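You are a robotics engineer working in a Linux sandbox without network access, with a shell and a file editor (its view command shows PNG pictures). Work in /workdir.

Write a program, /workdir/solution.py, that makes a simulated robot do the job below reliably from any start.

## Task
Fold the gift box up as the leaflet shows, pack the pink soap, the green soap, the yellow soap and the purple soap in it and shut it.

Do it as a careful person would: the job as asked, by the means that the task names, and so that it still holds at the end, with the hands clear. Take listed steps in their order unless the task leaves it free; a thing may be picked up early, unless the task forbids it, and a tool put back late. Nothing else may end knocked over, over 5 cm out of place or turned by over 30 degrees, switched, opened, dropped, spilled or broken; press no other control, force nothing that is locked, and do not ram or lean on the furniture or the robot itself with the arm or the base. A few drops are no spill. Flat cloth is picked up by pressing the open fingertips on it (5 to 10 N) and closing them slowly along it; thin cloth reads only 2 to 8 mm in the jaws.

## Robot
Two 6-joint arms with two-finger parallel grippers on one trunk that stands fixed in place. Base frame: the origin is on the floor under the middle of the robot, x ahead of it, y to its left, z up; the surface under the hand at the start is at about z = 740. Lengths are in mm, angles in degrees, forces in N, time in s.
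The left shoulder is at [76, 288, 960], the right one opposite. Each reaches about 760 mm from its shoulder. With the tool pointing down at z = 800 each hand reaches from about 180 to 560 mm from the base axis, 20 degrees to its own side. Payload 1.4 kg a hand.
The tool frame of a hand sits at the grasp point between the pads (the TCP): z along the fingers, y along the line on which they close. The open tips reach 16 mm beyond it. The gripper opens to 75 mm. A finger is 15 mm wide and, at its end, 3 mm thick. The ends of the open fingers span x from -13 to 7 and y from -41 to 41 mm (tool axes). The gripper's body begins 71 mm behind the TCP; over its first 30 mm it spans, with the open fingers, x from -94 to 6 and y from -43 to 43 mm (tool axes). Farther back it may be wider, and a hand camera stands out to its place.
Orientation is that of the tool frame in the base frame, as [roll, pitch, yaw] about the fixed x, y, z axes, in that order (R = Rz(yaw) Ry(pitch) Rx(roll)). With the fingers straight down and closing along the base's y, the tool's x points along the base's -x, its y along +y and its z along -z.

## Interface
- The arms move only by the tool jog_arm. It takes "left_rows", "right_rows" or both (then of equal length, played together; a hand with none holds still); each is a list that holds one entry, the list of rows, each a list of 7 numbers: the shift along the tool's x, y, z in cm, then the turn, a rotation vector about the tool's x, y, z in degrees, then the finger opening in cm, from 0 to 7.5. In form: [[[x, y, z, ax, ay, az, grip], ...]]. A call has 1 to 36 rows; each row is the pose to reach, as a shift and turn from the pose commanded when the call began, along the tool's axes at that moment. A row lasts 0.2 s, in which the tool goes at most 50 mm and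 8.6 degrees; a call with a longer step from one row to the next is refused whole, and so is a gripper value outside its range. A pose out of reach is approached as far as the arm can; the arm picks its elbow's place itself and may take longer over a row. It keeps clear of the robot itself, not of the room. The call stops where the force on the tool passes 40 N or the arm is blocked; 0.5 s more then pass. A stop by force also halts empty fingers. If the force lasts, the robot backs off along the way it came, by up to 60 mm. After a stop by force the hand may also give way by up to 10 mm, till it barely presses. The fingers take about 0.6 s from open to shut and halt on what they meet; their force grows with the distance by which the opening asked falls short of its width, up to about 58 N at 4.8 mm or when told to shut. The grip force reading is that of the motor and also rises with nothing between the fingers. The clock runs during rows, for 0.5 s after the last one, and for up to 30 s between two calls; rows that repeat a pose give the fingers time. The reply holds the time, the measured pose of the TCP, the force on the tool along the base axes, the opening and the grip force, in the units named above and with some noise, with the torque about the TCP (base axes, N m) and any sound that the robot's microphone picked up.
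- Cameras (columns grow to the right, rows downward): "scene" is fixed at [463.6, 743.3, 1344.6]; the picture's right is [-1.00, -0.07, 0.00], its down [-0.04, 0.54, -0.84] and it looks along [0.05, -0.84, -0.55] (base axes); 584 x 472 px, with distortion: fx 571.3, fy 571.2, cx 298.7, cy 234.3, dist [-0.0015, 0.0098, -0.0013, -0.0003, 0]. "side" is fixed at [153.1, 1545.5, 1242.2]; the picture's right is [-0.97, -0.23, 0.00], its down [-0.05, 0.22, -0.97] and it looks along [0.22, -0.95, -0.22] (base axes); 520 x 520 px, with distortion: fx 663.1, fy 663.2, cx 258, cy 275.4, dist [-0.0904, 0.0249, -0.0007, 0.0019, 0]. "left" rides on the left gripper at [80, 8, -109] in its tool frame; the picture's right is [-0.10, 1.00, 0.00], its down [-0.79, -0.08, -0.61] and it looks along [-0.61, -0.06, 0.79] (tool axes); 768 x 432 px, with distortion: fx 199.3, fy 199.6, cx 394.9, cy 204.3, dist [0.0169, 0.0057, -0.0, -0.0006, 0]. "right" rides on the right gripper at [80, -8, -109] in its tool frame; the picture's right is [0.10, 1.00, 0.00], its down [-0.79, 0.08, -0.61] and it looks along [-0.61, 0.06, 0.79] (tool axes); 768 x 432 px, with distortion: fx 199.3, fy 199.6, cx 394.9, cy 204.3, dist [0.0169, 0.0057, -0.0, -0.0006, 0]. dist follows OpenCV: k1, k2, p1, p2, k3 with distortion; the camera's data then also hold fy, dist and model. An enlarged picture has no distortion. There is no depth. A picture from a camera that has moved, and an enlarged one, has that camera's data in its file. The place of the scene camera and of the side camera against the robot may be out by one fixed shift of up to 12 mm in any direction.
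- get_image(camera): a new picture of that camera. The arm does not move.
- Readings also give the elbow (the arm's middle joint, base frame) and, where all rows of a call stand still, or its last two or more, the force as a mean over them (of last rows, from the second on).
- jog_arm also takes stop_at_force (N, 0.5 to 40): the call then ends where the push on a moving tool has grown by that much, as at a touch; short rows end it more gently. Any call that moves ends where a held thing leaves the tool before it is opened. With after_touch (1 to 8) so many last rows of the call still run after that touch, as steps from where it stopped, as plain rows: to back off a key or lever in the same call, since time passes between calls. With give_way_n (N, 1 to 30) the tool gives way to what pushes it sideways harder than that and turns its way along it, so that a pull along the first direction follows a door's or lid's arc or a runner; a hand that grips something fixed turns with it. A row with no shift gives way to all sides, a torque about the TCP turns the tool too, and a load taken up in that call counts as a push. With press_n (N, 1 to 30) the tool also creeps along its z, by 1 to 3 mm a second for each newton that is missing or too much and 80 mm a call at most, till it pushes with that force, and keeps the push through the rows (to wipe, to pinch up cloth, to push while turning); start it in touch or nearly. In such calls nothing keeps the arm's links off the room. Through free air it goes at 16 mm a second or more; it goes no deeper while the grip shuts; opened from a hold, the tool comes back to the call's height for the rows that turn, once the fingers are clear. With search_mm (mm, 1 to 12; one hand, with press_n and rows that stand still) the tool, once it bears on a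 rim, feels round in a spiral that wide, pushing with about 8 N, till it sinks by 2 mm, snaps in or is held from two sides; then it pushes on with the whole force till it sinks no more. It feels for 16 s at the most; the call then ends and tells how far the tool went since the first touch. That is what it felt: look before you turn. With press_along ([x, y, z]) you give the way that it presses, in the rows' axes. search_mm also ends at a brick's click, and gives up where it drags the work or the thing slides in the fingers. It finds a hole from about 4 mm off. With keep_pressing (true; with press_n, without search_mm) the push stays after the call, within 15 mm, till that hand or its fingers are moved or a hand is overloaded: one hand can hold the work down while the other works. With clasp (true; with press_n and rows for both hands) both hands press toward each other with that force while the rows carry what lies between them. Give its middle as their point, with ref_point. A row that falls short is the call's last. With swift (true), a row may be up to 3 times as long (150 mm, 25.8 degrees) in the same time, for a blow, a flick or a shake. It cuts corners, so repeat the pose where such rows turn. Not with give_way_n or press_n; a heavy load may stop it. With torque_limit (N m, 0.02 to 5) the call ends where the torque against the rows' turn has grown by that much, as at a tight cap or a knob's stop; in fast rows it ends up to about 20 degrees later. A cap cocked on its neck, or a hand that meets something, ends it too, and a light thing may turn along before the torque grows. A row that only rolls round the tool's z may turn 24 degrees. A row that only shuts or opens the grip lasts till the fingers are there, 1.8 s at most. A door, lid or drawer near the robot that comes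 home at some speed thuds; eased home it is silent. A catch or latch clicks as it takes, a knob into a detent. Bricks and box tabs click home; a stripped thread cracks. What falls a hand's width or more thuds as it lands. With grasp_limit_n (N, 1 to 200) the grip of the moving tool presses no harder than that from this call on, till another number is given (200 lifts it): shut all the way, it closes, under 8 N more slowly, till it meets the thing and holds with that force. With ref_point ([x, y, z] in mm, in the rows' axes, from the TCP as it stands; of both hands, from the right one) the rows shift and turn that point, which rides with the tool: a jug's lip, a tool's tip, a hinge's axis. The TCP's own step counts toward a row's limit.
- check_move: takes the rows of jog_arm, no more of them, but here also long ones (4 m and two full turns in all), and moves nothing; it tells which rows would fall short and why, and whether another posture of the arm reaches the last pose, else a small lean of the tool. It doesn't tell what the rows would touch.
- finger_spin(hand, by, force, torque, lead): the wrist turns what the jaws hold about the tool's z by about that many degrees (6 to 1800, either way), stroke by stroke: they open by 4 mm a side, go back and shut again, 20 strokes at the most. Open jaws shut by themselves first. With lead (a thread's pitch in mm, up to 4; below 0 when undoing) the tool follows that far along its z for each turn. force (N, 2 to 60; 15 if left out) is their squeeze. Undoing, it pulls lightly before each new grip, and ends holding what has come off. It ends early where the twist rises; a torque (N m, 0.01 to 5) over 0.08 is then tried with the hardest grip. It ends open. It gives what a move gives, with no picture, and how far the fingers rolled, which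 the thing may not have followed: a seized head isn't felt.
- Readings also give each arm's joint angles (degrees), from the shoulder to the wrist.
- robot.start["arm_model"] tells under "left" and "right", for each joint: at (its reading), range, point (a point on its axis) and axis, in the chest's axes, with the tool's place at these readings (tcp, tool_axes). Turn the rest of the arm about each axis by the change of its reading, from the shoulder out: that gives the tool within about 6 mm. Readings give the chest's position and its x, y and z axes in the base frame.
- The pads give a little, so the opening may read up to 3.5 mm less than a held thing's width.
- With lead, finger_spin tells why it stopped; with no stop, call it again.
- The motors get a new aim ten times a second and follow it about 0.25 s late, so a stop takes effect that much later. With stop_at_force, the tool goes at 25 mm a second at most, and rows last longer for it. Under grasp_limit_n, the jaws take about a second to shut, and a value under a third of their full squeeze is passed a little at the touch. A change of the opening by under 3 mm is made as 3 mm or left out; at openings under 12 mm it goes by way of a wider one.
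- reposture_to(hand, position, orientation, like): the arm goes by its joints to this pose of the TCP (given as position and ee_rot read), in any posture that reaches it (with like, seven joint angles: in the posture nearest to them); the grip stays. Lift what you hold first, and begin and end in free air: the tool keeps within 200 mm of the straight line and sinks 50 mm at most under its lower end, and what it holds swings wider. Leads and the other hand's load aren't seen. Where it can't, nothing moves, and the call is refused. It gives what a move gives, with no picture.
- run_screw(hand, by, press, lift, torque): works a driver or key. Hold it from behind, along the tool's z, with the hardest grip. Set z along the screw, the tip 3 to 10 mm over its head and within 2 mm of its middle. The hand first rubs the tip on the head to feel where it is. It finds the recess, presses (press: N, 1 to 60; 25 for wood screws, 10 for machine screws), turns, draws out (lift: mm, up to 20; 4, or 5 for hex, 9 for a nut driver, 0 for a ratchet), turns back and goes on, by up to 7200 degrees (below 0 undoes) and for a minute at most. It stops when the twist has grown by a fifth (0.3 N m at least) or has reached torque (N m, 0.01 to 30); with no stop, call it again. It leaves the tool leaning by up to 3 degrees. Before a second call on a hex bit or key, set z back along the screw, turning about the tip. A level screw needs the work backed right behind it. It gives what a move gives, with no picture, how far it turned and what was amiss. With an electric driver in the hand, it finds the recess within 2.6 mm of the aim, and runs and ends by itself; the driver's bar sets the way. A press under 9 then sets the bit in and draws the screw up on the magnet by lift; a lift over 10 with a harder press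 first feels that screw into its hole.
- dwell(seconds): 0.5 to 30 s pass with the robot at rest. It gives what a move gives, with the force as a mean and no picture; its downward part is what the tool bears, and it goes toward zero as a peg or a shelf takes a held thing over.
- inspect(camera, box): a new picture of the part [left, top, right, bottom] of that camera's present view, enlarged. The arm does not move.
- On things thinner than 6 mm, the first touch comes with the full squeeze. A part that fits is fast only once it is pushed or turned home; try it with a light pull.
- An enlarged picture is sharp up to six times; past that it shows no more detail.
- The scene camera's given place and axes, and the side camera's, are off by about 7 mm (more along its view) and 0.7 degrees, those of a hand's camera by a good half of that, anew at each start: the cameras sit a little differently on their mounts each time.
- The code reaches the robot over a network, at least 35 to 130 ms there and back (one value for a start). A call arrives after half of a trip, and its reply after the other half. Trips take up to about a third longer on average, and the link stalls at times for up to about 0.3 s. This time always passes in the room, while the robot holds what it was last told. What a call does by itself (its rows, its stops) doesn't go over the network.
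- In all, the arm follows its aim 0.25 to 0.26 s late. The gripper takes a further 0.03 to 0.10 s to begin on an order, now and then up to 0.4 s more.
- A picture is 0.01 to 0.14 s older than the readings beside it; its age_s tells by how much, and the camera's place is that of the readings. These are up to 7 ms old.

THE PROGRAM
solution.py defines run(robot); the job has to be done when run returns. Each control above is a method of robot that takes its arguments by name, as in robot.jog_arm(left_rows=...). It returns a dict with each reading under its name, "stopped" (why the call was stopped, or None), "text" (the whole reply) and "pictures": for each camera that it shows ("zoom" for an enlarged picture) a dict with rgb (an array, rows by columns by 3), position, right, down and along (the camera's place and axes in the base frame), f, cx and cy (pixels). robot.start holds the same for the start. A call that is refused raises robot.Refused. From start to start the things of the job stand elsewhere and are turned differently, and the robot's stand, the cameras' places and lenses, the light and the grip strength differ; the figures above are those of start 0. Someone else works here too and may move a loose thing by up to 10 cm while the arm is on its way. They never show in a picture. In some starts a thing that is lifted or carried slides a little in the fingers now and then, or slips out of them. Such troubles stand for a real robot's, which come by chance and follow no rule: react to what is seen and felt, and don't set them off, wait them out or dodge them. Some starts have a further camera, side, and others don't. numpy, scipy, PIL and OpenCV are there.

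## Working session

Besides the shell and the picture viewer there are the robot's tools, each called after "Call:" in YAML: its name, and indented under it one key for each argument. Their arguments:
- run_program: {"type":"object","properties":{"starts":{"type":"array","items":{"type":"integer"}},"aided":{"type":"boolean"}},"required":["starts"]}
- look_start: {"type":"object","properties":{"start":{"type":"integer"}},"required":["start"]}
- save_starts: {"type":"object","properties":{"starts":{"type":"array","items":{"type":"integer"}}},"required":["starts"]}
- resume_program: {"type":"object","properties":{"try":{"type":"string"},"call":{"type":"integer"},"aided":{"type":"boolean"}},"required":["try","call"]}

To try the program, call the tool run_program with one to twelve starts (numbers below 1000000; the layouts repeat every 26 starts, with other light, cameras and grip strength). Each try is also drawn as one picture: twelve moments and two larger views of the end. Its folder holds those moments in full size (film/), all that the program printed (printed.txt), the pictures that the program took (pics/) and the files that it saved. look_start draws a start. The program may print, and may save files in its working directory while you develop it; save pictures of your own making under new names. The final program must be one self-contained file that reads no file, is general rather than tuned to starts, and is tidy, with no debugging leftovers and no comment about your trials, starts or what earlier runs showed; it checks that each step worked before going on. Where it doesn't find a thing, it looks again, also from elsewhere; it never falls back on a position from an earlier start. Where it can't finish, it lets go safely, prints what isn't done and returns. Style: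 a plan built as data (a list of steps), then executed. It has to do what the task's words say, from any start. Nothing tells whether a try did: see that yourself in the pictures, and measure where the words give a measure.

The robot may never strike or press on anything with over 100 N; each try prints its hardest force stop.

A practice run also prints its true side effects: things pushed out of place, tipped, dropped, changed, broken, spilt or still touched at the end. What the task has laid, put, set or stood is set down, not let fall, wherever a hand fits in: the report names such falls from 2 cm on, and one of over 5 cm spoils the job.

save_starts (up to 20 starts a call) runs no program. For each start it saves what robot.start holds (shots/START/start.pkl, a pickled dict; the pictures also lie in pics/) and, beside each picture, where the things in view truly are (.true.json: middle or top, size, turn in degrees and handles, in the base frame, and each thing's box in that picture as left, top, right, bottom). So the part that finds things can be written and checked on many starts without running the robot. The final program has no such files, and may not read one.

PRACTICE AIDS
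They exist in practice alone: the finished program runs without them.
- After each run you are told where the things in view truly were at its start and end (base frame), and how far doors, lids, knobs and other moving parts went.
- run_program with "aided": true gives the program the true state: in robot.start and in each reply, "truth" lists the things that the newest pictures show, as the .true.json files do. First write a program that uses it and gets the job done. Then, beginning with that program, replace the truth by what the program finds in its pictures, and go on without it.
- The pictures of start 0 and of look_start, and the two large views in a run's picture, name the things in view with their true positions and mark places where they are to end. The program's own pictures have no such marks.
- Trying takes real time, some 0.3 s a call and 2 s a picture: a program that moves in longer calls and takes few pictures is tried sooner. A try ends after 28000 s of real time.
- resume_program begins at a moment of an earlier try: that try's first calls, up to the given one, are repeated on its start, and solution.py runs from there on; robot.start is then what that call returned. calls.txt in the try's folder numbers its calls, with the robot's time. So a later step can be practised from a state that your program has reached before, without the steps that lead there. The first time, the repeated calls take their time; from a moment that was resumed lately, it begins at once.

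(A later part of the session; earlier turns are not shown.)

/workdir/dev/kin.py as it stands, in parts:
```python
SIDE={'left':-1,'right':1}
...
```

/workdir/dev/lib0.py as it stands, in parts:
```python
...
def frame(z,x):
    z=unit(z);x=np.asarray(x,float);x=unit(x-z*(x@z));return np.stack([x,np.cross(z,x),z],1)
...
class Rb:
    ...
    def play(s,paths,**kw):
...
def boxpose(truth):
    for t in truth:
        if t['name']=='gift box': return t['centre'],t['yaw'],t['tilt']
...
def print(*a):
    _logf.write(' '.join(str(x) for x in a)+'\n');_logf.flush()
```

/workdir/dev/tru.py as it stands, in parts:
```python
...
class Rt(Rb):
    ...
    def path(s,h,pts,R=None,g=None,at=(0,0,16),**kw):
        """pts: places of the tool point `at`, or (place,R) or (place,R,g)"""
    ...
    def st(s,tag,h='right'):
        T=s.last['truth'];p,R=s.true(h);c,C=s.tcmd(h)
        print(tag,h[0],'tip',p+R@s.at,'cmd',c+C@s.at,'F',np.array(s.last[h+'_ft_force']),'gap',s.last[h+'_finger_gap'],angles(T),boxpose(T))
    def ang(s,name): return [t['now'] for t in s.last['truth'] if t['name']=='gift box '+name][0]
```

```bash
cd /workdir; d=$(ls -d runs/* | tail -1); cat $d/log.txt
```

```text
hold l tip [430.5 107.1 742.1] cmd [429.9 110.1 715. ] F [1.1 1.1 8.4] gap 0.0 {} ([401.0, 130.0, 741.0], -90.0, 0)
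-- 20 25 10
down r tip [275.1  26.1 744.2] cmd [274.3  23.9 733. ] F [-1.5 -2.3  6.2] gap 74.8 {} ([401.0, 130.0, 741.0], -90.0, 0)
push r tip [282.5  24.1 744.1] cmd [307.3  23.9 735. ] F [-6.  -2.5  5.3] gap 75.0 {} ([401.0, 130.0, 741.0], -90.0, 0)
up 8 r tip [286.   22.  744.9] cmd [307.3  23.9 743. ] F [-4.1 -1.   4.4] gap 75.0 {} ([403.0, 129.0, 741.0], -89.0, 0)
up 14 r tip [286.1  21.9 745.2] cmd [307.3  23.9 749. ] F [-2.8 -0.4  0. ] gap 75.0 {} ([403.0, 129.0, 741.0], -89.0, 0)
up 20 r tip [286.1  21.8 745.6] cmd [307.3  23.9 755. ] F [-2.3 -0.5 -0.9] gap 75.0 {} ([403.0, 129.0, 741.0], -89.0, 0)
more r tip [294.   16.2 744.9] cmd [322.2  23.9 750. ] F [-5.  -4.7  0.4] gap 75.0 {} ([407.0, 127.0, 741.0], -87.0, 0)
off r tip [273.1  23.8 778.8] cmd [274.3  23.9 780. ] F [ 2.8  4.3 -2.1] gap 75.0 {'right front ear': 0.7} ([407.0, 127.0, 741.0], -87.0, 0)
-- 0 25 10
down r tip [275.   25.3 745.1] cmd [274.3  23.9 733. ] F [-0.4 -0.1  5.2] gap 74.8 {'right front ear': 0.7} ([407.0, 127.0, 741.0], -87.0, 0)
push r tip [294.9  25.2 748.9] cmd [307.2  23.9 735. ] F [-7.  -5.   4.2] gap 74.8 {'right front ear': 0.7} ([407.0, 127.0, 741.0], -87.0, 0)
up 8 r tip [300.6  25.5 748.9] cmd [307.2  23.9 743. ] F [-0.3  1.   0. ] gap 75.0 {'right front ear': 0.7} ([407.0, 127.0, 741.0], -87.0, 0)
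up 14 r tip [302.6  26.  749.6] cmd [307.2  23.9 749. ] F [-2.3 -1.1  0.5] gap 75.0 {'right front ear': 0.7} ([407.0, 127.0, 741.0], -87.0, 0)
up 20 r tip [303.2  25.5 752. ] cmd [307.2  23.9 755. ] F [-1.1  0.8 -0.6] gap 75.0 {'right front ear': 0.7} ([407.0, 127.0, 741.0], -87.0, 0)
more r tip [320.7  27.3 751.4] cmd [322.2  23.9 750. ] F [-6.7 -5.9  0.1] gap 75.0 {'right front ear': 0.7} ([407.0, 127.0, 741.0], -87.0, 0)
off r tip [272.5  23.1 779.2] cmd [274.3  23.9 780. ] F [ 0.2 -0.9 -1. ] gap 75.0 {'right front ear': 0.7} ([407.0, 127.0, 741.0], -87.0, 0)
-- 35 25 10
down r tip [275.1  24.  744.8] cmd [274.3  23.9 733. ] F [-2.1 -4.1  7.5] gap 74.8 {'right front ear': 0.7} ([407.0, 127.0, 741.0], -87.0, 0)
push r tip [291.7  27.4 744.7] cmd [307.3  23.9 735. ] F [-7.5 -2.7  8.4] gap 75.0 {'right front ear': 0.7} ([407.0, 127.0, 741.0], -87.0, 0)
up 8 r tip [293.6  26.2 745.6] cmd [307.3  23.9 743. ] F [-4.3  1.1  2.4] gap 75.0 {} ([408.0, 126.0, 741.0], -87.0, 0)
up 14 r tip [293.6  25.9 745.9] cmd [307.3  23.9 749. ] F [-2.8  1.2  0.5] gap 75.0 {} ([408.0, 126.0, 741.0], -87.0, 0)
up 20 r tip [293.8  21.  746.5] cmd [307.3  23.9 755. ] F [-1.5  0.7 -1.6] gap 75.0 {} ([408.0, 126.0, 741.0], -87.0, 0)
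more r tip [302.   19.3 746. ] cmd [322.3  23.9 750. ] F [-4.4 -2.3  0.7] gap 75.0 {} ([411.0, 123.0, 741.0], -84.0, 0)
off r tip [273.3  24.4 777.9] cmd [274.3  23.9 780. ] F [ 1.1 -0.7 -0.7] gap 75.0 {} ([412.0, 123.0, 741.0], -84.0, 0)
-- 20 40 10
down r tip [274.5  24.9 746.7] cmd [274.3  23.9 733. ] F [-1.9  0.3  7.2] gap 75.0 {} ([412.0, 123.0, 741.0], -84.0, 0)
push r tip [297.5  25.1 747.1] cmd [322.2  23.9 735. ] F [-6.8 -3.7  5.3] gap 75.0 {} ([412.0, 123.0, 741.0], -84.0, 0)
up 8 r tip [317.6  23.8 749.5] cmd [322.2  23.9 743. ] F [-2.8 -2.   1.3] gap 75.0 {} ([412.0, 123.0, 741.0], -84.0, 0)
up 14 r tip [319.4  26.  750.7] cmd [322.2  23.9 749. ] F [-1.2 -2.1  0.4] gap 75.0 {} ([412.0, 123.0, 741.0], -84.0, 0)
up 20 r tip [318.5  24.2 751.8] cmd [322.2  23.9 755. ] F [-0.4 -0.8 -1.2] gap 75.0 {} ([412.0, 123.0, 741.0], -84.0, 0)
more r tip [335.8  26.8 751.9] cmd [337.2  23.9 750. ] F [-1.4 -1.4 -0.3] gap 75.0 {} ([412.0, 123.0, 741.0], -84.0, 0)
off r tip [274.9  25.3 777.4] cmd [274.3  23.9 780. ] F [ 3.1  6.3 -2.4] gap 75.0 {} ([412.0, 123.0, 741.0], -84.0, 0)
```

```bash
cd /workdir; for r in 006 007 008 009 010; do echo == $r; grep -v TEXT runs/${r}_start22/log.txt | cut -c1-200 | head -28; done
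```

```text
== 006
== 007
push r cmd [400. -20. 752.] err [ 1.7 -3.8  5.9] [ 0.  -0.4 -0.2] F [-1.3 -1.5  2. ] gap 0.0
      {} ([401.0, 130.0, 741.0], -90.0, 0)
push r cmd [400. -16. 752.] err [-0.1 -2.5  5.9] [-0.2 -0.1 -0.1] F [-3.  -1.7  1.3] gap 0.0
      {} ([401.0, 130.0, 741.0], -90.0, 0)
push r cmd [400. -12. 752.] err [-0.8 -4.3  5.9] [-0.3  0.2 -0.2] F [-2.7 -3.9  2.3] gap 0.0
      {} ([401.0, 130.0, 741.0], -90.0, 0)
push r cmd [400.  -8. 752.] err [-0.7 -7.6  5.7] [-0.5  0.5 -0.3] F [-3.6 -5.1  4. ] gap 0.0
      {} ([401.0, 130.0, 741.0], -90.0, 0)
push r cmd [400.  -4. 752.] err [-0.1 -8.2  5.8] [-0.8  0.4 -0.5] F [-1.5 -4.1  4.1] gap 0.0
      {} ([401.0, 130.0, 741.0], -90.0, 0)
push r cmd [400.   0. 752.] err [-0.7 -6.8  5.8] [-0.9  0.4 -0.3] F [-2.7 -2.6  2.6] gap 0.0
      {} ([401.0, 130.0, 741.0], -90.0, 0)
push r cmd [400.   4. 752.] err [ 0.  -8.4  6. ] [-0.9  0.3 -0.4] F [-0.4 -4.1  3.5] gap 0.0
      {} ([401.0, 130.0, 741.0], -90.0, 0)
lift r cmd [400.   5. 756.] err [ 0.1 -9.3  2.3] [-1.   0.3 -0.4] F [-2.2 -4.6  1.3] gap 0.0
      {} ([401.0, 130.0, 741.0], -90.0, 0)
lift r cmd [400.   6. 760.] err [  0.2 -10.4  -0.9] [-1.   0.4 -0.4] F [-1.  -3.1 -0.6] gap 0.0
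      {} ([401.0, 130.0, 741.0], -90.0, 0)
lift r cmd [400.   7. 764.] err [ -2.  -11.1  -4.3] [-1.6  0.6 -0.3] F [-0.3 -3.2 -0.4] gap 0.0
      {} ([401.0, 130.0, 741.0], -90.0, 0)
lift r cmd [400.   8. 768.] err [-3.6 -5.9 -5.8] [-1.4  0.6  0. ] F [-0.1  1.3 -0.1] gap 0.0
      {} ([401.0, 130.0, 741.0], -90.0, 0)
lift r cmd [400.   9. 772.] err [-1.1 -4.4 -6.8] [-1.1  0.1 -0.2] F [ 0.8  0.1 -1.6] gap 0.0
      {} ([401.0, 130.0, 741.0], -90.0, 0)
lift r cmd [400.  10. 776.] err [ 0.2 -3.7 -6.5] [-0.9 -0.1 -0.2] F [ 0.   0.  -0.8] gap 0.0
      {} ([401.0, 130.0, 741.0], -90.0, 0)
lift r cmd [400.  11. 780.] err [ 0.7 -4.2 -5.6] [-0.8 -0.2 -0.2] F [-0.3  0.3 -0.8] gap 0.0
      {} ([401.0, 130.0, 741.0], -90.0, 0)
== 008
push {}([401.0, 130.0, 741.0], -90.0, 0) r cmd [400.  -25.  753.5] err [ 0.5 -1.2  4.7] [ 0.4 -0.1 -0.2] F [-1.2 -0.5  1.3] gap 0.0
push {}([401.0, 130.0, 741.0], -90.0, 0) r cmd [400.  -20.  753.5] err [ 0.4 -2.8  4. ] [ 0.4 -0.  -0.3] F [-1.3 -1.9  2.4] gap 0.0
push {}([401.0, 130.0, 741.0], -90.0, 0) r cmd [400.  -15.  753.5] err [ 0.5 -1.8  4.7] [ 0.4 -0.  -0.3] F [-2.5 -2.4  1.2] gap 0.0
push {}([401.0, 130.0, 741.0], -90.0, 0) r cmd [400.  -10.  753.5] err [ 0.6 -3.2  4.1] [ 0.3 -0.  -0.4] F [-2.6 -2.1  2.2] gap 0.0
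push {}([401.0, 130.0, 741.0], -90.0, 0) r cmd [400.   -5.  753.5] err [ 1.2 -6.   4. ] [ 0.   0.3 -0.6] F [-2.8 -5.6  4.1] gap 0.0
push {}([401.0, 130.0, 741.0], -90.0, 0) r cmd [400.    0.  753.5] err [  1.1 -10.5   4.4] [-0.6  0.8 -0.9] F [-2.5 -6.2  3.8] gap 0.0
push {}([401.0, 130.0, 741.0], -90.0, 0) r cmd [400.    5.  753.5] err [  1.2 -15.    4.5] [-1.2  1.1 -1. ] F [-2.  -7.4  5.1] gap 0.0
lift {}([401.0, 130.0, 741.0], -90.0, 0) r cmd [400.    6.  756.5] err [  1.3 -15.6   1.7] [-1.4  1.2 -1.1] F [ 2.4 -5.9  1.4] gap 0.0
lift {}([401.0, 130.0, 741.0], -90.0, 0) r cmd [400.    7.  759.5] err [  1.3 -16.5  -1.3] [-1.6  1.2 -1.1] F [-1.3 -6.8  2.5] gap 0.0
lift {}([401.0, 130.0, 741.0], -90.0, 0) r cmd [400.    8.  762.5] err [  1.4 -17.4  -4.1] [-1.9  1.2 -1.1] F [-0.9 -7.3  1.9] gap 0.0
lift {}([401.0, 130.0, 741.0], -90.0, 0) r cmd [400.    9.  765.5] err [  1.3 -18.1  -6.8] [-2.5  0.9 -1.2] F [ 0.9 -6.7  1.4] gap 0.0
lift {}([401.0, 130.0, 741.0], -90.0, 0) r cmd [400.   10.  768.5] err [  1.3 -18.9  -9.6] [-3.   0.8 -1.2] F [-0.3 -6.   0.3] gap 0.0
lift {}([401.0, 130.0, 741.0], -90.0, 0) r cmd [400.   11.  771.5] err [ -1.3 -19.6 -11.7] [-3.2  1.4 -1.2] F [-0.1 -5.   2.3] gap 0.0
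lift {}([401.0, 130.0, 741.0], -90.0, 0) r cmd [400.   12.  774.5] err [-4.3 -7.  -8.3] [-1.9  0.7  0. ] F [-3.3 -1.9  1.2] gap 0.0
lift {}([401.0, 130.0, 741.0], -90.0, 0) r cmd [400.   13.  777.5] err [-2.  -5.2 -7.3] [-1.3  0.5 -0.1] F [-0.4 -0.4 -0.6] gap 0.0
lift {}([401.0, 130.0, 741.0], -90.0, 0) r cmd [400.   14.  780.5] err [ 0.  -3.9 -6.3] [-1.   0.1 -0.2] F [-3.4 -3.1  1. ] gap 0.0
== 009
push {}([401.0, 130.0, 741.0], -90.0, 0) r cmd [400.   14.3 762.5] err [ 1.8 -2.   2.3] [ 0.  -0.4 -0.2] F [-3.  -2.2  1.1] gap 50.0
push {}([401.0, 130.0, 741.0], -90.0, 0) r cmd [400.   24.3 762.5] err [ 2.1 -2.2  2.7] [ 0.  -0.4 -0.2] F [ 0.8 -0.4  0.4] gap 50.0
push {}([401.0, 130.0, 741.0], -90.0, 0) r cmd [400.   34.3 762.5] err [  2.1 -11.1   1.6] [-1.5 -0.1 -0.5] F [-6.1 -6.9  2.4] gap 50.0
lift {'right side': 1.2}([401.0, 130.0, 741.0], -90.0, 0) r cmd [400.   34.6 767.9] err [  2.1 -10.9  -2.3] [-1.5 -0.1 -0.5] F [-1.1 -3.7 -0.1] gap 50.2
lift {'right side': 0.9}([401.0, 130.0, 741.0], -90.0, 0) r cmd [400.   35.4 773.3] err [  1.1 -11.2  -5.3] [-1.8  0.1 -0.4] F [-1.1 -3.   0.6] gap 50.0
lift {}([401.0, 130.0, 741.0], -90.0, 0) r cmd [400.   36.7 778.6] err [-0.2 -4.6 -6.9] [-1.   0.  -0.1] F [-0.4  0.2 -1.3] gap 50.0
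lift {}([401.0, 130.0, 741.0], -90.0, 0) r cmd [400.   38.5 783.7] err [ 0.9 -5.1 -5.9] [-0.9 -0.2 -0.2] F [-1.5 -1.5  0. ] gap 50.0
lift {}([401.0, 130.0, 741.0], -90.0, 0) r cmd [400.   40.8 788.5] err [ 0.9 -3.6 -5.4] [-0.7 -0.2 -0.3] F [ 0.  -1.3 -0.9] gap 50.0
lift {}([401.0, 130.0, 741.0], -90.0, 0) r cmd [400.   43.5 793.1] err [ 0.9 -4.  -5.2] [-0.7 -0.2 -0.3] F [ 2.9  2.1 -1. ] gap 50.0
lift {}([401.0, 130.0, 741.0], -90.0, 0) r cmd [400.   46.7 797.3] err [ 1.3 -4.4 -4.3] [-0.6 -0.2 -0.2] F [-0.7  0.1 -0.7] gap 50.0
lift {}([401.0, 130.0, 741.0], -90.0, 0) r cmd [400.   50.2 801.2] err [ 1.9 -2.1 -1.1] [-0.3 -0.5 -0.2] F [ 4.5  2.3 -0.9] gap 50.0
lift {}([401.0, 130.0, 741.0], -90.0, 0) r cmd [400.   54.1 804.6] err [ 1.9 -1.6  0.3] [-0.2 -0.6 -0.2] F [-1.3 -1.9 -0.6] gap 50.0
lift {}([401.0, 130.0, 741.0], -90.0, 0) r cmd [400.   58.3 807.5] err [ 1.3 -1.3  1.2] [-0.1 -0.6 -0.2] F [-7.2 -6.3  0.9] gap 50.0
lift {}([401.0, 130.0, 741.0], -90.0, 0) r cmd [400.   62.8 810. ] err [ 2.  -1.6  1.7] [-0.  -0.5 -0.2] F [-3.1 -3.1  0.3] gap 50.0
lift {}([401.0, 130.0, 741.0], -90.0, 0) r cmd [400.   67.5 812. ] err [ 1.9 -2.   1.8] [ 0.1 -0.6 -0.2] F [-2.2 -2.8  0.6] gap 50.0
== 010
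push 0 20 {}([401.0, 130.0, 741.0], -90.0, 0) r cmd [400.   48.5 752. ] err [  2.2 -10.1   9. ] [-1.2  0.1 -0.2] F [-4.1 -5.1  2.5] gap 49.8
   lift {}([401.0, 130.0, 741.0], -90.0, 0) r cmd [400.   50.5 776. ] err [ 1.4 -2.8 -0.5] [-0.6 -0.5  0.1] F [-8.1 -7.2  0.5] gap 50.0
   off {}([401.0, 130.0, 741.0], -90.0, 0) r cmd [400.    3.5 781. ] err [-0.5 -1.6 -2.3] [-0.9 -0.2 -0.1] F [ 6.6  5.7 -1.4] gap 50.0
push 8 20 {}([401.0, 130.0, 741.0], -90.0, 0) r cmd [400.   46.  755.3] err [ -0.3 -18.2   3.3] [-2.9  0.8 -0.2] F [-3.5 -5.9  2.5] gap 50.2
   lift {}([401.0, 130.0, 741.0], -90.0, 0) r cmd [400.   48.  779.3] err [-2.6 -8.5 -7.2] [-1.9  0.7  0.2] F [ 0.6  0.  -0.2] gap 50.0
   off {}([401.0, 130.0, 741.0], -90.0, 0) r cmd [400.    1.  784.3] err [-1.  -0.4 -4. ] [-0.6  0.4 -0.2] F [ 3.6  2.  -0.8] gap 50.0
push 17 20 {}([401.0, 129.0, 741.0], -90.0, 0) r cmd [400.   42.7 758.6] err [  2.4 -18.6   4.5] [-3.2  0.5 -0.8] F [-2.  -6.7  4.5] gap 50.2
   lift {'right side': 5.4}([401.0, 129.0, 741.0], -90.0, 0) r cmd [400.   44.7 782.6] err [  2.  -19.8 -14.2] [-4.   0.5 -0.6] F [-4.1 -7.7 -1. ] gap 50.2
   off {}([401.0, 129.0, 741.0], -90.0, 0) r cmd [400.   -2.3 787.6] err [-0.4 -0.8 -3.2] [-0.7  0.5 -0.3] F [ 4.   2.7 -1.9] gap 50.0
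push 25 20 {}([402.0, 129.0, 741.0], -90.0, 0) r cmd [400.   38.4 761.1] err [  2.4 -18.3   6. ] [-2.9  0.5 -1.1] F [-2.9 -6.8  5.4] gap 50.2
   lift {'right side': 4.7}([402.0, 129.0, 741.0], -90.0, 0) r cmd [400.   40.4 785.1] err [  2.8 -19.6 -13.3] [-3.9  0.3 -0.9] F [ 0.1 -3.7 -1.2] gap 50.2
   off {'right side': 0.8}([402.0, 129.0, 741.0], -90.0, 0) r cmd [400.   -6.6 790.1] err [-1.4 -1.4 -4.6] [-0.8  0.4 -0.2] F [ 3.7  2.  -0.9] gap 50.0
push 35 20 {'right side': 0.7}([402.0, 129.0, 741.0], -90.0, 0) r cmd [400.   33.8 763.4] err [  3.6 -19.3   7.8] [-2.3  1.  -1.6] F [-3.  -9.4  7.6] gap 50.2
   lift {'right side': 1.4}([402.0, 129.0, 741.0], -90.0, 0) r cmd [400.   35.8 787.4] err [  3.9 -20.9 -14. ] [-2.9  0.6 -1.6] F [ 3.  -5.1 -2. ] gap 50.2
   off {'right side': 1.2}([402.0, 129.0, 741.0], -90.0, 0) r cmd [400.  -11.2 792.4] err [-1.6 -2.3 -4.1] [-0.8  0.8 -0.3] F [ 1.9  0.5 -1.7] gap 50.0
push 45 20 {'right side': 1.1}([402.0, 129.0, 741.0], -90.0, 0) r cmd [400.   28.9 765. ] err [  6.9 -20.6   9.6] [-1.4  1.4 -2. ] F [ -2.8 -11.1   8.5] gap 50.2
   lift {'right side': 1.0}([402.0, 129.0, 741.0], -90.0, 0) r cmd [400.   30.9 789. ] err [  3.3 -21.3 -13.2] [-3.6  1.6 -2. ] F [ 2.7 -5.8 -1.2] gap 50.2
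   off {'right side': 0.8}([402.0, 129.0, 741.0], -90.0, 0) r cmd [400.  -16.1 794. ] err [ 1.4 -0.7 -3.9] [-0.5  0.4 -0.2] F [3.  1.4 0. ] gap 50.0
push 8 30 {'right side': 2.9}([402.0, 129.0, 741.0], -90.0, 0) r cmd [400.   55.  755.3] err [  1.  -27.6   3.6] [-4.6  1.4 -0.1] F [-7.  -9.5  4.6] gap 50.0
   lift {'right side': 14.0}([402.0, 129.0, 741.0], -90.0, 0) r cmd [400.   57.  779.3] err [  1.2 -27.5 -10.1] [-5.3  1.2 -0.1] F [-1.9 -6.5 -2.9] gap 50.4
   off {}([402.0, 129.0, 741.0], -90.0, 0) r cmd [400.    0.  784.3] err [ 0.1 -0.3 -2.5] [-0.6  0.1 -0.2] F [ 6.1  3.9 -0.9] gap 50.0
push 17 30 {}([402.0, 128.0, 741.0], -90.0, 0) r cmd [400.   51.7 758.6] err [  2.3 -27.4   3.6] [-4.6  0.6 -0.7] F [-3.2 -7.4  5.2] gap 50.4
   lift {'right side': 5.2}([402.0, 128.0, 741.0], -90.0, 0) r cmd [400.   53.7 782.6] err [  2.3 -28.6 -14.3] [-5.1  0.5 -0.6] F [ 0.8 -4.4 -3.5] gap 50.4
   off {'right side': 0.8}([402.0, 128.0, 741.0], -90.0, 0) r cmd [400.   -3.3 787.6] err [-0.4 -1.  -3.3] [-0.5  0.3  0. ] F [ 4.1  3.4 -1.3] gap 50.0
push 25 30 {'right side': 0.7}([402.0, 128.0, 741.0], -91.0, 0) r cmd [400.   47.4 761.1] err [  3.  -26.9   5.4] [-4.4  1.1 -1.4] F [ -6.  -10.5   8.1] gap 50.4
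   lift {'right side': 3.4}([402.0, 128.0, 741.0], -91.0, 0) r cmd [400.   49.4 785.1] err [  2.9 -28.2 -15.2] [-5.5  0.6 -1.2] F [ 0.2 -4.7 -1.1] gap 50.4
   off {'right side': 1.0}([402.0, 128.0, 741.0], -91.0, 0) r cmd [400.   -7.6 790.1] err [-0.5 -0.5 -3.6] [-0.6  0.5 -0.2] F [ 0.1  0.6 -0.6] gap 50.0
push 17 12 {'right side': 0.9}([402.0, 128.0, 741.0], -91.0, 0) r cmd [400.   32.7 758.6] err [  1.4 -11.2   5.1] [-1.9 -0.2 -0.4] F [-3.6 -5.3  3.5] gap 50.2grep: runs/006_start22/log.txt: No such file or directory
```

```bash
cd /workdir; cat > dev/e4.py <<'EOF'
def run(robot):
    b=Rt(robot)
    robot.get_image(camera='scene')
    for tilt,push in [(14,45),(20,60),(8,45)]:
        print('--',tilt,push)
        c,yaw,_=boxpose(b.last['truth'])
        def both(d,z,step=10,t=tilt,**kw):
            P={}
            for h in SIDE:
                s=SIDE[h]
                R=frame([0,s*np.tan(np.radians(t)),-1],[-1,0,0]);at=(0,-37.5*s,16)
                P[h]=b.path(h,[[c[0],c[1]-s*(134.7-d),z]],R,75,at,step=step)
            b.play(P,**kw)
            for h in SIDE:
                b.at=(0,-37.5*SIDE[h],16);b.st(f'{d} {z}',h)
        both(-8,780,40);both(-8,733)
        both(push,735)
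        robot.get_image(camera='scene')
        for z in (745,752,760):
            both(push,z)
        robot.get_image(camera='scene')
        if b.ang('right side')>30: break
        both(-8,780)
    for d in (45,52,58,64,70,76,82):
        both(d,765);both(5,760)
    robot.get_image(camera='scene')
EOF
cat dev/lib0.py dev/kin.py dev/tru.py dev/e4.py > solution.py
```

```text
(no output)
```

Call:
run_program:
  starts: [22]
  aided: true

```text
start 22: the program ran to its end; ended at 54 s after 43 calls; force stops 0; side effects: none; picture: runs/017_start22/film.png
truly, at the start (base frame, mm): gift box middle [401.0, 130.0, 741.0], turned -90.0 degrees; soap middle [421.0, -88.0, 754.0], turned 79.0 degrees; gift box inside top [403.0, 130.0, 743.0], turned -90.0 degrees; soap middle [488.0, -101.0, 754.0], turned 119.0 degrees; soap middle [554.0, -113.0, 754.0], turned 159.0 degrees; soap middle [621.0, -126.0, 754.0], turned -161.0 degrees; gift box front wall middle [316.0, 130.0, 741.0], turned to -0.0 degrees (shut 90.0, open 0.0); gift box left front ear middle [314.0, 241.0, 741.0], turned to -0.0 degrees (shut 90.0, open 0.0); gift box left side middle [402.0, 241.0, 741.0], turned to -0.0 degrees (shut 90.0, open 0.0); gift box wall top middle [288.0, 130.0, 741.0], turned to -0.0 degrees (shut 90.0, open 0.0); gift box inner wall middle [261.0, 130.0, 741.0], turned to -0.0 degrees (shut 90.0, open 0.0); gift box back wall middle [487.0, 130.0, 741.0], turned to -0.0 degrees (shut 90.0, open 0.0); gift box left back ear middle [487.0, 240.0, 741.0], turned to 0.0 degrees (shut 90.0, open 0.0); gift box right front ear middle [314.0, 20.0, 741.0], turned to -0.0 degrees (shut 90.0, open 0.0); gift box right side middle [401.0, 19.0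, 741.0], turned to -0.0 degrees (shut 90.0, open 0.0); soap tray middle [521.0, -107.0, 745.0], turned -101.0 degrees
truly, at the end (base frame, mm): gift box middle [384.0, 127.0, 742.0], turned -92.0 degrees; soap middle [421.0, -88.0, 754.0], turned 79.0 degrees; gift box inside top [386.0, 127.0, 743.0], turned -92.0 degrees; soap middle [488.0, -101.0, 754.0], turned 119.0 degrees; soap middle [554.0, -113.0, 754.0], turned 159.0 degrees; soap middle [621.0, -126.0, 754.0], turned -161.0 degrees; gift box right side middle [381.0, 16.0, 742.0], turned to 1.0 degrees (shut 90.0, open 0.0); gift box left side middle [387.0, 237.0, 742.0], turned to 0.9 degrees (shut 90.0, open 0.0); gift box right back ear middle [466.0, 14.0, 742.0], turned to 0.7 degrees (shut 90.0, open 0.0); gift box left back ear middle [472.0, 235.0, 742.0], turned to 0.6 degrees (shut 90.0, open 0.0); gift box right front ear middle [294.0, 19.0, 742.0], turned to 0.3 degrees (shut 90.0, open 0.0); gift box left front ear middle [300.0, 240.0, 742.0], turned to 0.8 degrees (shut 90.0, open 0.0); gift box back wall middle [470.0, 124.0, 742.0], turned to 0.0 degrees (shut 90.0, open 0.0); gift box front wall middle [298.0, 129.0, 742.0], turned to 0.1 degrees (shut 90.0, open 0.0); gift box wall top middle [271.0, 130.0, 742.0], turned to -0.0 degrees (shut 90.0, open 0.0); gift box right lid wing middle [550.0, 23.0, 742.0], turned to 0.1 degrees (shut 90.0, open 0.0)
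truly, parts that move: gift box front wall turns from 90 (shut) to 0 (open) degrees: -0 at the start, -0.2 to 0.1 on the way, 0.1 at the end; gift box left front ear turns from 90 (shut) to 0 (open) degrees: -0 at the start, -0.1 to 0.8 on the way, 0.8 at the end; gift box left side turns from 90 (shut) to 0 (open) degrees: -0 at the start, -0.2 to 4.4 on the way, 0.9 at the end; gift box wall top turns from 90 (shut) to 0 (open) degrees: -0 at the start, -0 to 0.1 on the way, -0 at the end; gift box inner wall turns from 90 (shut) to 0 (open) degrees: -0 at the start, -0.1 to -0 on the way, -0.1 at the end; gift box back wall turns from 90 (shut) to 0 (open) degrees: -0 at the start, -0.1 to 0.4 on the way, 0 at the end; gift box left back ear turns from 90 (shut) to 0 (open) degrees: 0 at the start, 0 to 0.7 on the way, 0.6 at the end; gift box right front ear turns from 90 (shut) to 0 (open) degrees: -0 at the start, -0 to 0.5 on the way, 0.3 at the end
```

```bash
cd /workdir; d=$(ls -d runs/* | tail -1); cat $d/log.txt
```

```text
-- 14 45
-8 780 l tip [401.5 271.9 782.4] cmd [400.8 272.7 780. ] F [-1.  -0.9  1.1] gap 75.0 {} ([401.0, 130.0, 741.0], -90.0, 0)
-8 780 r tip [403.3 -19.1 785. ] cmd [400.9 -12.8 780. ] F [-1.8 -1.6  0.8] gap 75.0 {} ([401.0, 130.0, 741.0], -90.0, 0)
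-8 733 l tip [401.1 273.3 740.1] cmd [400.8 272.7 733. ] F [-2.   0.5  7.8] gap 74.8 {} ([401.0, 130.0, 741.0], -90.0, 0)
-8 733 r tip [404.  -14.1 743.6] cmd [400.9 -12.8 733. ] F [ 3.2 -0.6  3.9] gap 75.0 {} ([401.0, 130.0, 741.0], -90.0, 0)
45 735 l tip [401.1 258.  739.9] cmd [400.8 219.8 735. ] F [-2.4  8.6  2.5] gap 75.0 {} ([402.0, 125.0, 742.0], -90.0, 0)
45 735 r tip [403.   -6.5 743.6] cmd [400.9  40.2 735. ] F [ -3.5 -10.6   4.9] gap 75.0 {} ([402.0, 125.0, 742.0], -90.0, 0)
45 745 l tip [399.2 257.4 741.3] cmd [400.8 219.8 745. ] F [ 1.3  8.2 -1.1] gap 75.0 {} ([400.0, 124.0, 742.0], -90.0, 0)
45 745 r tip [402.2  -7.  744.6] cmd [400.9  40.2 745. ] F [-1.8 -9.8  1. ] gap 75.0 {} ([400.0, 124.0, 742.0], -90.0, 0)
45 752 l tip [397.6 257.7 745.9] cmd [400.8 219.8 752. ] F [3.7 6.7 0.1] gap 75.0 {} ([397.0, 125.0, 744.0], -90.0, 1)
45 752 r tip [397.7  -6.8 745.8] cmd [400.9  40.2 752. ] F [-1.3 -8.5 -1. ] gap 75.0 {} ([397.0, 125.0, 744.0], -90.0, 1)
45 760 l tip [396.5 256.4 754.7] cmd [400.8 219.8 760. ] F [ 4.3  6.4 -3.1] gap 75.0 {'right side': 0.7} ([395.0, 124.0, 749.0], -91.0, 3)
45 760 r tip [395.3  -7.6 747.2] cmd [400.9  40.2 760. ] F [ 5.7 -3.3 -2. ] gap 75.0 {'right side': 0.7} ([395.0, 124.0, 749.0], -91.0, 3)
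-8 780 l tip [399.1 274.1 777.3] cmd [400.8 272.7 780. ] F [ 0.7  0.2 -0.4] gap 75.0 {'right side': 0.6} ([395.0, 129.0, 742.0], -91.0, 0)
-8 780 r tip [400.2 -14.1 777. ] cmd [400.9 -12.8 780. ] F [ 3.5  3.3 -1.6] gap 75.0 {'right side': 0.6} ([395.0, 129.0, 742.0], -91.0, 0)
-- 20 60
-8 780 l tip [394.  272.5 779.4] cmd [394.8 271.7 780. ] F [-1.  -0.8  0.3] gap 75.0 {'right side': 0.6} ([395.0, 129.0, 742.0], -91.0, 0)
-8 780 r tip [394.5 -14.7 777.4] cmd [394.9 -13.8 780. ] F [ 4.6  3.7 -1.2] gap 75.0 {'right side': 0.6} ([395.0, 129.0, 742.0], -91.0, 0)
-8 733 l tip [395.6 272.7 740.7] cmd [394.8 271.7 733. ] F [-2.1  0.2  4.5] gap 74.8 {'right side': 0.6} ([395.0, 129.0, 742.0], -91.0, 0)
-8 733 r tip [397.1 -14.1 743.3] cmd [394.9 -13.8 733. ] F [1.3 0.6 4.2] gap 74.8 {'right side': 0.6} ([395.0, 129.0, 742.0], -91.0, 0)
60 735 l tip [396.2 258.9 739.9] cmd [394.8 203.8 735. ] F [-2.8 11.7  5.5] gap 75.0 {} ([396.0, 127.0, 742.0], -91.0, 0)
60 735 r tip [395.1  -3.7 743.1] cmd [394.9  54.2 735. ] F [ -6.9 -14.4   7.9] gap 75.0 {} ([396.0, 127.0, 742.0], -91.0, 0)
60 745 l tip [395.4 257.4 741.1] cmd [394.8 203.8 745. ] F [ 1.4 10.9 -0.5] gap 75.0 {} ([394.0, 126.0, 742.0], -91.0, 0)
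60 745 r tip [393.2  -4.9 744.9] cmd [394.9  54.2 745. ] F [ -2.9 -11.1   1.3] gap 75.0 {} ([394.0, 126.0, 742.0], -91.0, 0)
60 752 l tip [392.5 255.7 744.3] cmd [394.8 203.8 752. ] F [ 0.9  9.9 -2.3] gap 75.0 {} ([391.0, 124.0, 744.0], -91.0, 1)
60 752 r tip [390.6  -7.1 745.1] cmd [394.9  54.2 752. ] F [ -2.4 -11.9   0.4] gap 75.0 {} ([391.0, 124.0, 744.0], -91.0, 1)
60 760 l tip [391.4 255.8 753.2] cmd [394.8 203.8 760. ] F [ 0.4  9.5 -0.4] gap 75.0 {} ([389.0, 124.0, 749.0], -92.0, 2)
60 760 r tip [387.4  -6.7 746.5] cmd [394.9  54.2 760. ] F [ -5.6 -12.3   0.1] gap 75.0 {} ([389.0, 124.0, 749.0], -92.0, 2)
-8 780 l tip [392.4 273.1 776.2] cmd [394.8 271.7 780. ] F [-0.4 -0.2 -0.5] gap 75.0 {'right back ear': 0.8, 'left back ear': 0.7} ([390.0, 128.0, 742.0], -91.0, 0)
-8 780 r tip [393.6 -15.  775.7] cmd [394.9 -13.8 780. ] F [-1.5 -0.5  0. ] gap 75.0 {'right back ear': 0.8, 'left back ear': 0.7} ([390.0, 128.0, 742.0], -91.0, 0)
-- 8 45
-8 780 l tip [390.2 270.3 778.8] cmd [389.8 270.7 780. ] F [ 5.7 -0.2 -1.8] gap 75.0 {'right back ear': 0.8, 'left back ear': 0.7} ([390.0, 128.0, 742.0], -91.0, 0)
-8 780 r tip [389.4 -15.6 782. ] cmd [389.9 -14.8 780. ] F [-1.5 -1.5  0.2] gap 75.0 {'right back ear': 0.8, 'left back ear': 0.7} ([390.0, 128.0, 742.0], -91.0, 0)
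-8 733 l tip [391.5 269.5 739.9] cmd [389.8 270.7 733. ] F [-0.5  1.1  6.3] gap 74.8 {'right back ear': 0.8, 'left back ear': 0.7} ([390.0, 128.0, 742.0], -91.0, 0)
-8 733 r tip [391.3 -13.7 743.1] cmd [389.9 -14.8 733. ] F [ 0.  -0.5  5.2] gap 74.8 {'right back ear': 0.8, 'left back ear': 0.7} ([390.0, 128.0, 742.0], -91.0, 0)
45 735 l tip [390.  255.7 741.6] cmd [389.8 217.8 735. ] F [-1.4  8.4  2.4] gap 75.0 {'left side': 2.1, 'right side': 3.1, 'right back ear': 0.8, 'left back ear': 0.7} ([390.0, 123.0, 741.0], -91.0, 0)
45 735 r tip [390.   -8.3 745.6] cmd [389.9  38.2 735. ] F [ -1.9 -11.4   5.1] gap 75.0 {'left side': 2.1, 'right side': 3.1, 'right back ear': 0.8, 'left back ear': 0.7} ([390.0, 123.0, 741.0], -91.0, 0)
45 745 l tip [385.6 255.6 743.7] cmd [389.8 217.8 745. ] F [-0.1  7.3 -1.8] gap 75.0 {'left side': 2.5, 'right side': 4.2, 'right back ear': 0.8, 'left back ear': 0.7} ([386.0, 123.0, 742.0], -91.0, 0)
45 745 r tip [387.1  -8.3 747.8] cmd [389.9  38.2 745. ] F [ 1.  -6.8  0.7] gap 75.0 {'left side': 2.5, 'right side': 4.2, 'right back ear': 0.8, 'left back ear': 0.7} ([386.0, 123.0, 742.0], -91.0, 0)
45 752 l tip [383.8 254.5 748.4] cmd [389.8 217.8 752. ] F [-0.9  7.6 -1.6] gap 75.0 {'left side': 3.2, 'right side': 6.0, 'right back ear': 0.8, 'left back ear': 0.7} ([384.0, 122.0, 745.0], -90.0, 1)
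45 752 r tip [386.2  -9.4 750.6] cmd [389.9  38.2 752. ] F [ -4.1 -11.1   0.6] gap 75.0 {'left side': 3.2, 'right side': 6.0, 'right back ear': 0.8, 'left back ear': 0.7} ([384.0, 122.0, 745.0], -90.0, 1)
45 760 l tip [382.2 255.  757. ] cmd [389.8 217.8 760. ] F [-1.6  7.7 -1.5] gap 75.0 {'left side': 4.4, 'right side': 8.8, 'right back ear': 0.8, 'left back ear': 0.7} ([382.0, 123.0, 749.0], -90.0, 2)
45 760 r tip [384.2  -8.6 753.6] cmd [389.9  38.2 760. ] F [-2.7 -9.9  0. ] gap 75.0 {'left side': 4.4, 'right side': 8.8, 'right back ear': 0.8, 'left back ear': 0.7} ([382.0, 123.0, 749.0], -90.0, 2)
-8 780 l tip [389.7 270.8 778.4] cmd [389.8 270.7 780. ] F [ 2.8 -0.7 -0.2] gap 75.0 {'right side': 1.0, 'left side': 0.9, 'right back ear': 0.7, 'left back ear': 0.6, 'left front ear': 0.8} ([384.0, 127.0, 742.0], -92.0, 0)
-8 780 r tip [389.  -16.6 778.1] cmd [389.9 -14.8 780. ] F [ 3.9  3.4 -0.2] gap 75.0 {'right side': 1.0, 'left side': 0.9, 'right back ear': 0.7, 'left back ear': 0.6, 'left front ear': 0.8} ([384.0, 127.0, 742.0], -92.0, 0)
45 765 l tip [388.8 219.3 766.3] cmd [389.8 217.8 765. ] F [-2.1  0.   0. ] gap 75.0 {'left side': 0.9, 'right side': 1.0, 'right back ear': 0.7, 'left back ear': 0.6, 'left front ear': 0.8} ([384.0, 127.0, 742.0], -92.0, 0)
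45 765 r tip [391.3  37.4 766.3] cmd [389.9  38.2 765. ] F [-3.5 -3.9  0.5] gap 75.0 {'left side': 0.9, 'right side': 1.0, 'right back ear': 0.7, 'left back ear': 0.6, 'left front ear': 0.8} ([384.0, 127.0, 742.0], -92.0, 0)
5 760 l tip [391.4 256.6 760.6] cmd [389.8 257.7 760. ] F [-1.1 -1.6  1.4] gap 75.0 {'right side': 1.0, 'left side': 0.9, 'right back ear': 0.7, 'left back ear': 0.6, 'left front ear': 0.8} ([384.0, 127.0, 742.0], -92.0, 0)
5 760 r tip [388.6  -2.4 756.7] cmd [389.9  -1.8 760. ] F [ 1.3  1.9 -1.5] gap 75.0 {'right side': 1.0, 'left side': 0.9, 'right back ear': 0.7, 'left back ear': 0.6, 'left front ear': 0.8} ([384.0, 127.0, 742.0], -92.0, 0)
52 765 l tip [390.8 217.2 765.1] cmd [389.8 210.8 765. ] F [0.  4.8 0.5] gap 74.8 {'right side': 1.0, 'left side': 0.9, 'right back ear': 0.7, 'left back ear': 0.6, 'left front ear': 0.8} ([384.0, 127.0, 742.0], -92.0, 0)
52 765 r tip [389.6  35.3 766.8] cmd [389.9  45.2 765. ] F [-7.7 -9.8  0.6] gap 74.8 {'right side': 1.0, 'left side': 0.9, 'right back ear': 0.7, 'left back ear': 0.6, 'left front ear': 0.8} ([384.0, 127.0, 742.0], -92.0, 0)
5 760 l tip [388.  257.2 758.5] cmd [389.8 257.7 760. ] F [-2.4 -0.5 -0.4] gap 75.0 {'right side': 1.0, 'left side': 0.9, 'right back ear': 0.7, 'left back ear': 0.6, 'left front ear': 0.8} ([384.0, 127.0, 742.0], -92.0, 0)
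5 760 r tip [388.1  -2.5 757.9] cmd [389.9  -1.8 760. ] F [ 2.8  2.7 -0.7] gap 75.0 {'right side': 1.0, 'left side': 0.9, 'right back ear': 0.7, 'left back ear': 0.6, 'left front ear': 0.8} ([384.0, 127.0, 742.0], -92.0, 0)
58 765 l tip [389.7 219.3 764.1] cmd [389.8 204.8 765. ] F [-2.8  4.7  0.4] gap 74.8 {'left side': 0.9, 'right side': 1.0, 'right back ear': 0.7, 'left back ear': 0.6, 'left front ear': 0.8} ([384.0, 127.0, 742.0], -92.0, 0)
58 765 r tip [389.6  35.6 766.6] cmd [389.9  51.2 765. ] F [ -8.1 -10.9   2.3] gap 74.8 {'left side': 0.9, 'right side': 1.0, 'right back ear': 0.7, 'left back ear': 0.6, 'left front ear': 0.8} ([384.0, 127.0, 742.0], -92.0, 0)
5 760 l tip [388.7 259.5 757.8] cmd [389.8 257.7 760. ] F [ 2.1 -0.5 -0.6] gap 75.0 {'right side': 1.0, 'left side': 0.9, 'right back ear': 0.7, 'left back ear': 0.6, 'left front ear': 0.8} ([384.0, 127.0, 742.0], -92.0, 0)
5 760 r tip [388.6  -2.5 757.9] cmd [389.9  -1.8 760. ] F [ 2.9  2.4 -1.1] gap 75.0 {'right side': 1.0, 'left side': 0.9, 'right back ear': 0.7, 'left back ear': 0.6, 'left front ear': 0.8} ([384.0, 127.0, 742.0], -92.0, 0)
TEXT stops so far: 1
TEXT stopped in row 6 (left hand): the arm was blocked (hand on the other arm); the commanded pose is now the measured one
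STOP stopped in row 6 (left hand): the arm was blocked (hand on the other arm); the commanded pose is now the measured one
64 765 l tip [391.8 223.5 764.2] cmd [391.8 223.5 764.2] F [ 0.9 -0.4  0.9] gap 75.0 {'left side': 0.9, 'right side': 1.0, 'right back ear': 0.7, 'left back ear': 0.6, 'left front ear': 0.8} ([384.0, 127.0, 742.0], -92.0, 0)
64 765 r tip [390.2  34.  763.7] cmd [390.2  34.  763.7] F [2.  1.7 0.6] gap 75.0 {'left side': 0.9, 'right side': 1.0, 'right back ear': 0.7, 'left back ear': 0.6, 'left front ear': 0.8} ([384.0, 127.0, 742.0], -92.0, 0)
TEXT stops so far: 1
5 760 l tip [386.9 253.6 756.5] cmd [389.8 257.7 760. ] F [ 1.   0.2 -0.1] gap 75.0 {'right side': 1.0, 'left side': 0.9, 'right back ear': 0.7, 'left back ear': 0.6, 'left front ear': 0.8} ([384.0, 127.0, 742.0], -92.0, 0)
5 760 r tip [389.    2.1 757.6] cmd [389.9  -1.8 760. ] F [ 2.7  2.3 -0.2] gap 75.0 {'right side': 1.0, 'left side': 0.9, 'right back ear': 0.7, 'left back ear': 0.6, 'left front ear': 0.8} ([384.0, 127.0, 742.0], -92.0, 0)
TEXT stops so far: 2
TEXT stopped in row 7 (left hand): the arm was blocked (hand on the other arm); the commanded pose is now the measured one
STOP stopped in row 7 (left hand): the arm was blocked (hand on the other arm); the commanded pose is now the measured one
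70 765 l tip [388.1 221.7 762.8] cmd [388.1 221.7 762.8] F [ 0.7 -0.2 -0.1] gap 75.0 {'left side': 0.9, 'right side': 1.0, 'right back ear': 0.7, 'left back ear': 0.6, 'left front ear': 0.8} ([384.0, 127.0, 742.0], -92.0, 0)
70 765 r tip [391.   35.8 765.8] cmd [391.   35.8 765.8] F [2.1 1.5 0.3] gap 75.0 {'left side': 0.9, 'right side': 1.0, 'right back ear': 0.7, 'left back ear': 0.6, 'left front ear': 0.8} ([384.0, 127.0, 742.0], -92.0, 0)
TEXT stops so far: 2
5 760 l tip [388.3 255.4 758.4] cmd [389.8 257.7 760. ] F [-1.  -0.7 -0.6] gap 75.0 {'right side': 1.0, 'left side': 0.9, 'right back ear': 0.7, 'left back ear': 0.6, 'left front ear': 0.8} ([384.0, 127.0, 742.0], -92.0, 0)
5 760 r tip [388.7   1.1 758.4] cmd [389.9  -1.8 760. ] F [ 3.4  3.3 -0.8] gap 75.0 {'right side': 1.0, 'left side': 0.9, 'right back ear': 0.7, 'left back ear': 0.6, 'left front ear': 0.8} ([384.0, 127.0, 742.0], -92.0, 0)
TEXT left hand out of reach, approached as far as the arm can: row 6 (row 6: the arm would meet the other arm; short by 7.0 mm and 0.0 degrees)
TEXT stops so far: 2
STOP None
76 765 l tip [389.1 220.6 761.9] cmd [389.1 220.6 761.9] F [-0.8  5.  -0.9] gap 74.8 {'left side': 0.9, 'right side': 1.0, 'left back ear': 0.6, 'right back ear': 0.7, 'left front ear': 0.8} ([384.0, 127.0, 742.0], -92.0, 0)
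76 765 r tip [390.4  38.7 767.9] cmd [390.4  38.7 767.9] F [-3.5 -6.9  1.3] gap 74.8 {'left side': 0.9, 'right side': 1.0, 'left back ear': 0.6, 'right back ear': 0.7, 'left front ear': 0.8} ([384.0, 127.0, 742.0], -92.0, 0)
TEXT stops so far: 2
5 760 l tip [389.7 245.4 758.9] cmd [389.8 257.7 760. ] F [ 3.6 -1.  -2.4] gap 75.0 {'right side': 1.0, 'left side': 0.9, 'right back ear': 0.7, 'left back ear': 0.6, 'left front ear': 0.8} ([384.0, 127.0, 742.0], -92.0, 0)
5 760 r tip [388.6  13.  753.6] cmd [389.9  -1.8 760. ] F [ 4.   3.4 -0.2] gap 75.0 {'right side': 1.0, 'left side': 0.9, 'right back ear': 0.7, 'left back ear': 0.6, 'left front ear': 0.8} ([384.0, 127.0, 742.0], -92.0, 0)
MARGIN right [390.  110.2 786.1] [46.  78.8 22.  73.4 84.4 46.3]
TEXT right hand out of reach, approached as far as the arm can: row 5 (row 5: the arm would meet the other arm; short by 10.0 mm and 0.0 degrees)
TEXT stops so far: 2
STOP None
82 765 l tip [387.5 215.7 763.6] cmd [387.5 215.7 763.6] F [-1.5  6.3  0.6] gap 74.6 {'right side': 1.0, 'left side': 0.9, 'right back ear': 0.7, 'left back ear': 0.6, 'left front ear': 0.8} ([384.0, 127.0, 742.0], -92.0, 0)
82 765 r tip [389.7  36.9 764.8] cmd [389.7  36.9 764.8] F [-3.4 -7.2  1.4] gap 74.6 {'right side': 1.0, 'left side': 0.9, 'right back ear': 0.7, 'left back ear': 0.6, 'left front ear': 0.8} ([384.0, 127.0, 742.0], -92.0, 0)
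TEXT stops so far: 2
5 760 l tip [393.1 240.7 758.4] cmd [389.8 257.7 760. ] F [1.  0.2 0.5] gap 75.0 {'right side': 1.0, 'left side': 0.9, 'right back ear': 0.7, 'left back ear': 0.6, 'left front ear': 0.8} ([384.0, 127.0, 742.0], -92.0, 0)
5 760 r tip [390.9  12.8 750.6] cmd [389.9  -1.8 760. ] F [ 1.8  2.2 -0.3] gap 75.0 {'right side': 1.0, 'left side': 0.9, 'right back ear': 0.7, 'left back ear': 0.6, 'left front ear': 0.8} ([384.0, 127.0, 742.0], -92.0, 0)
```

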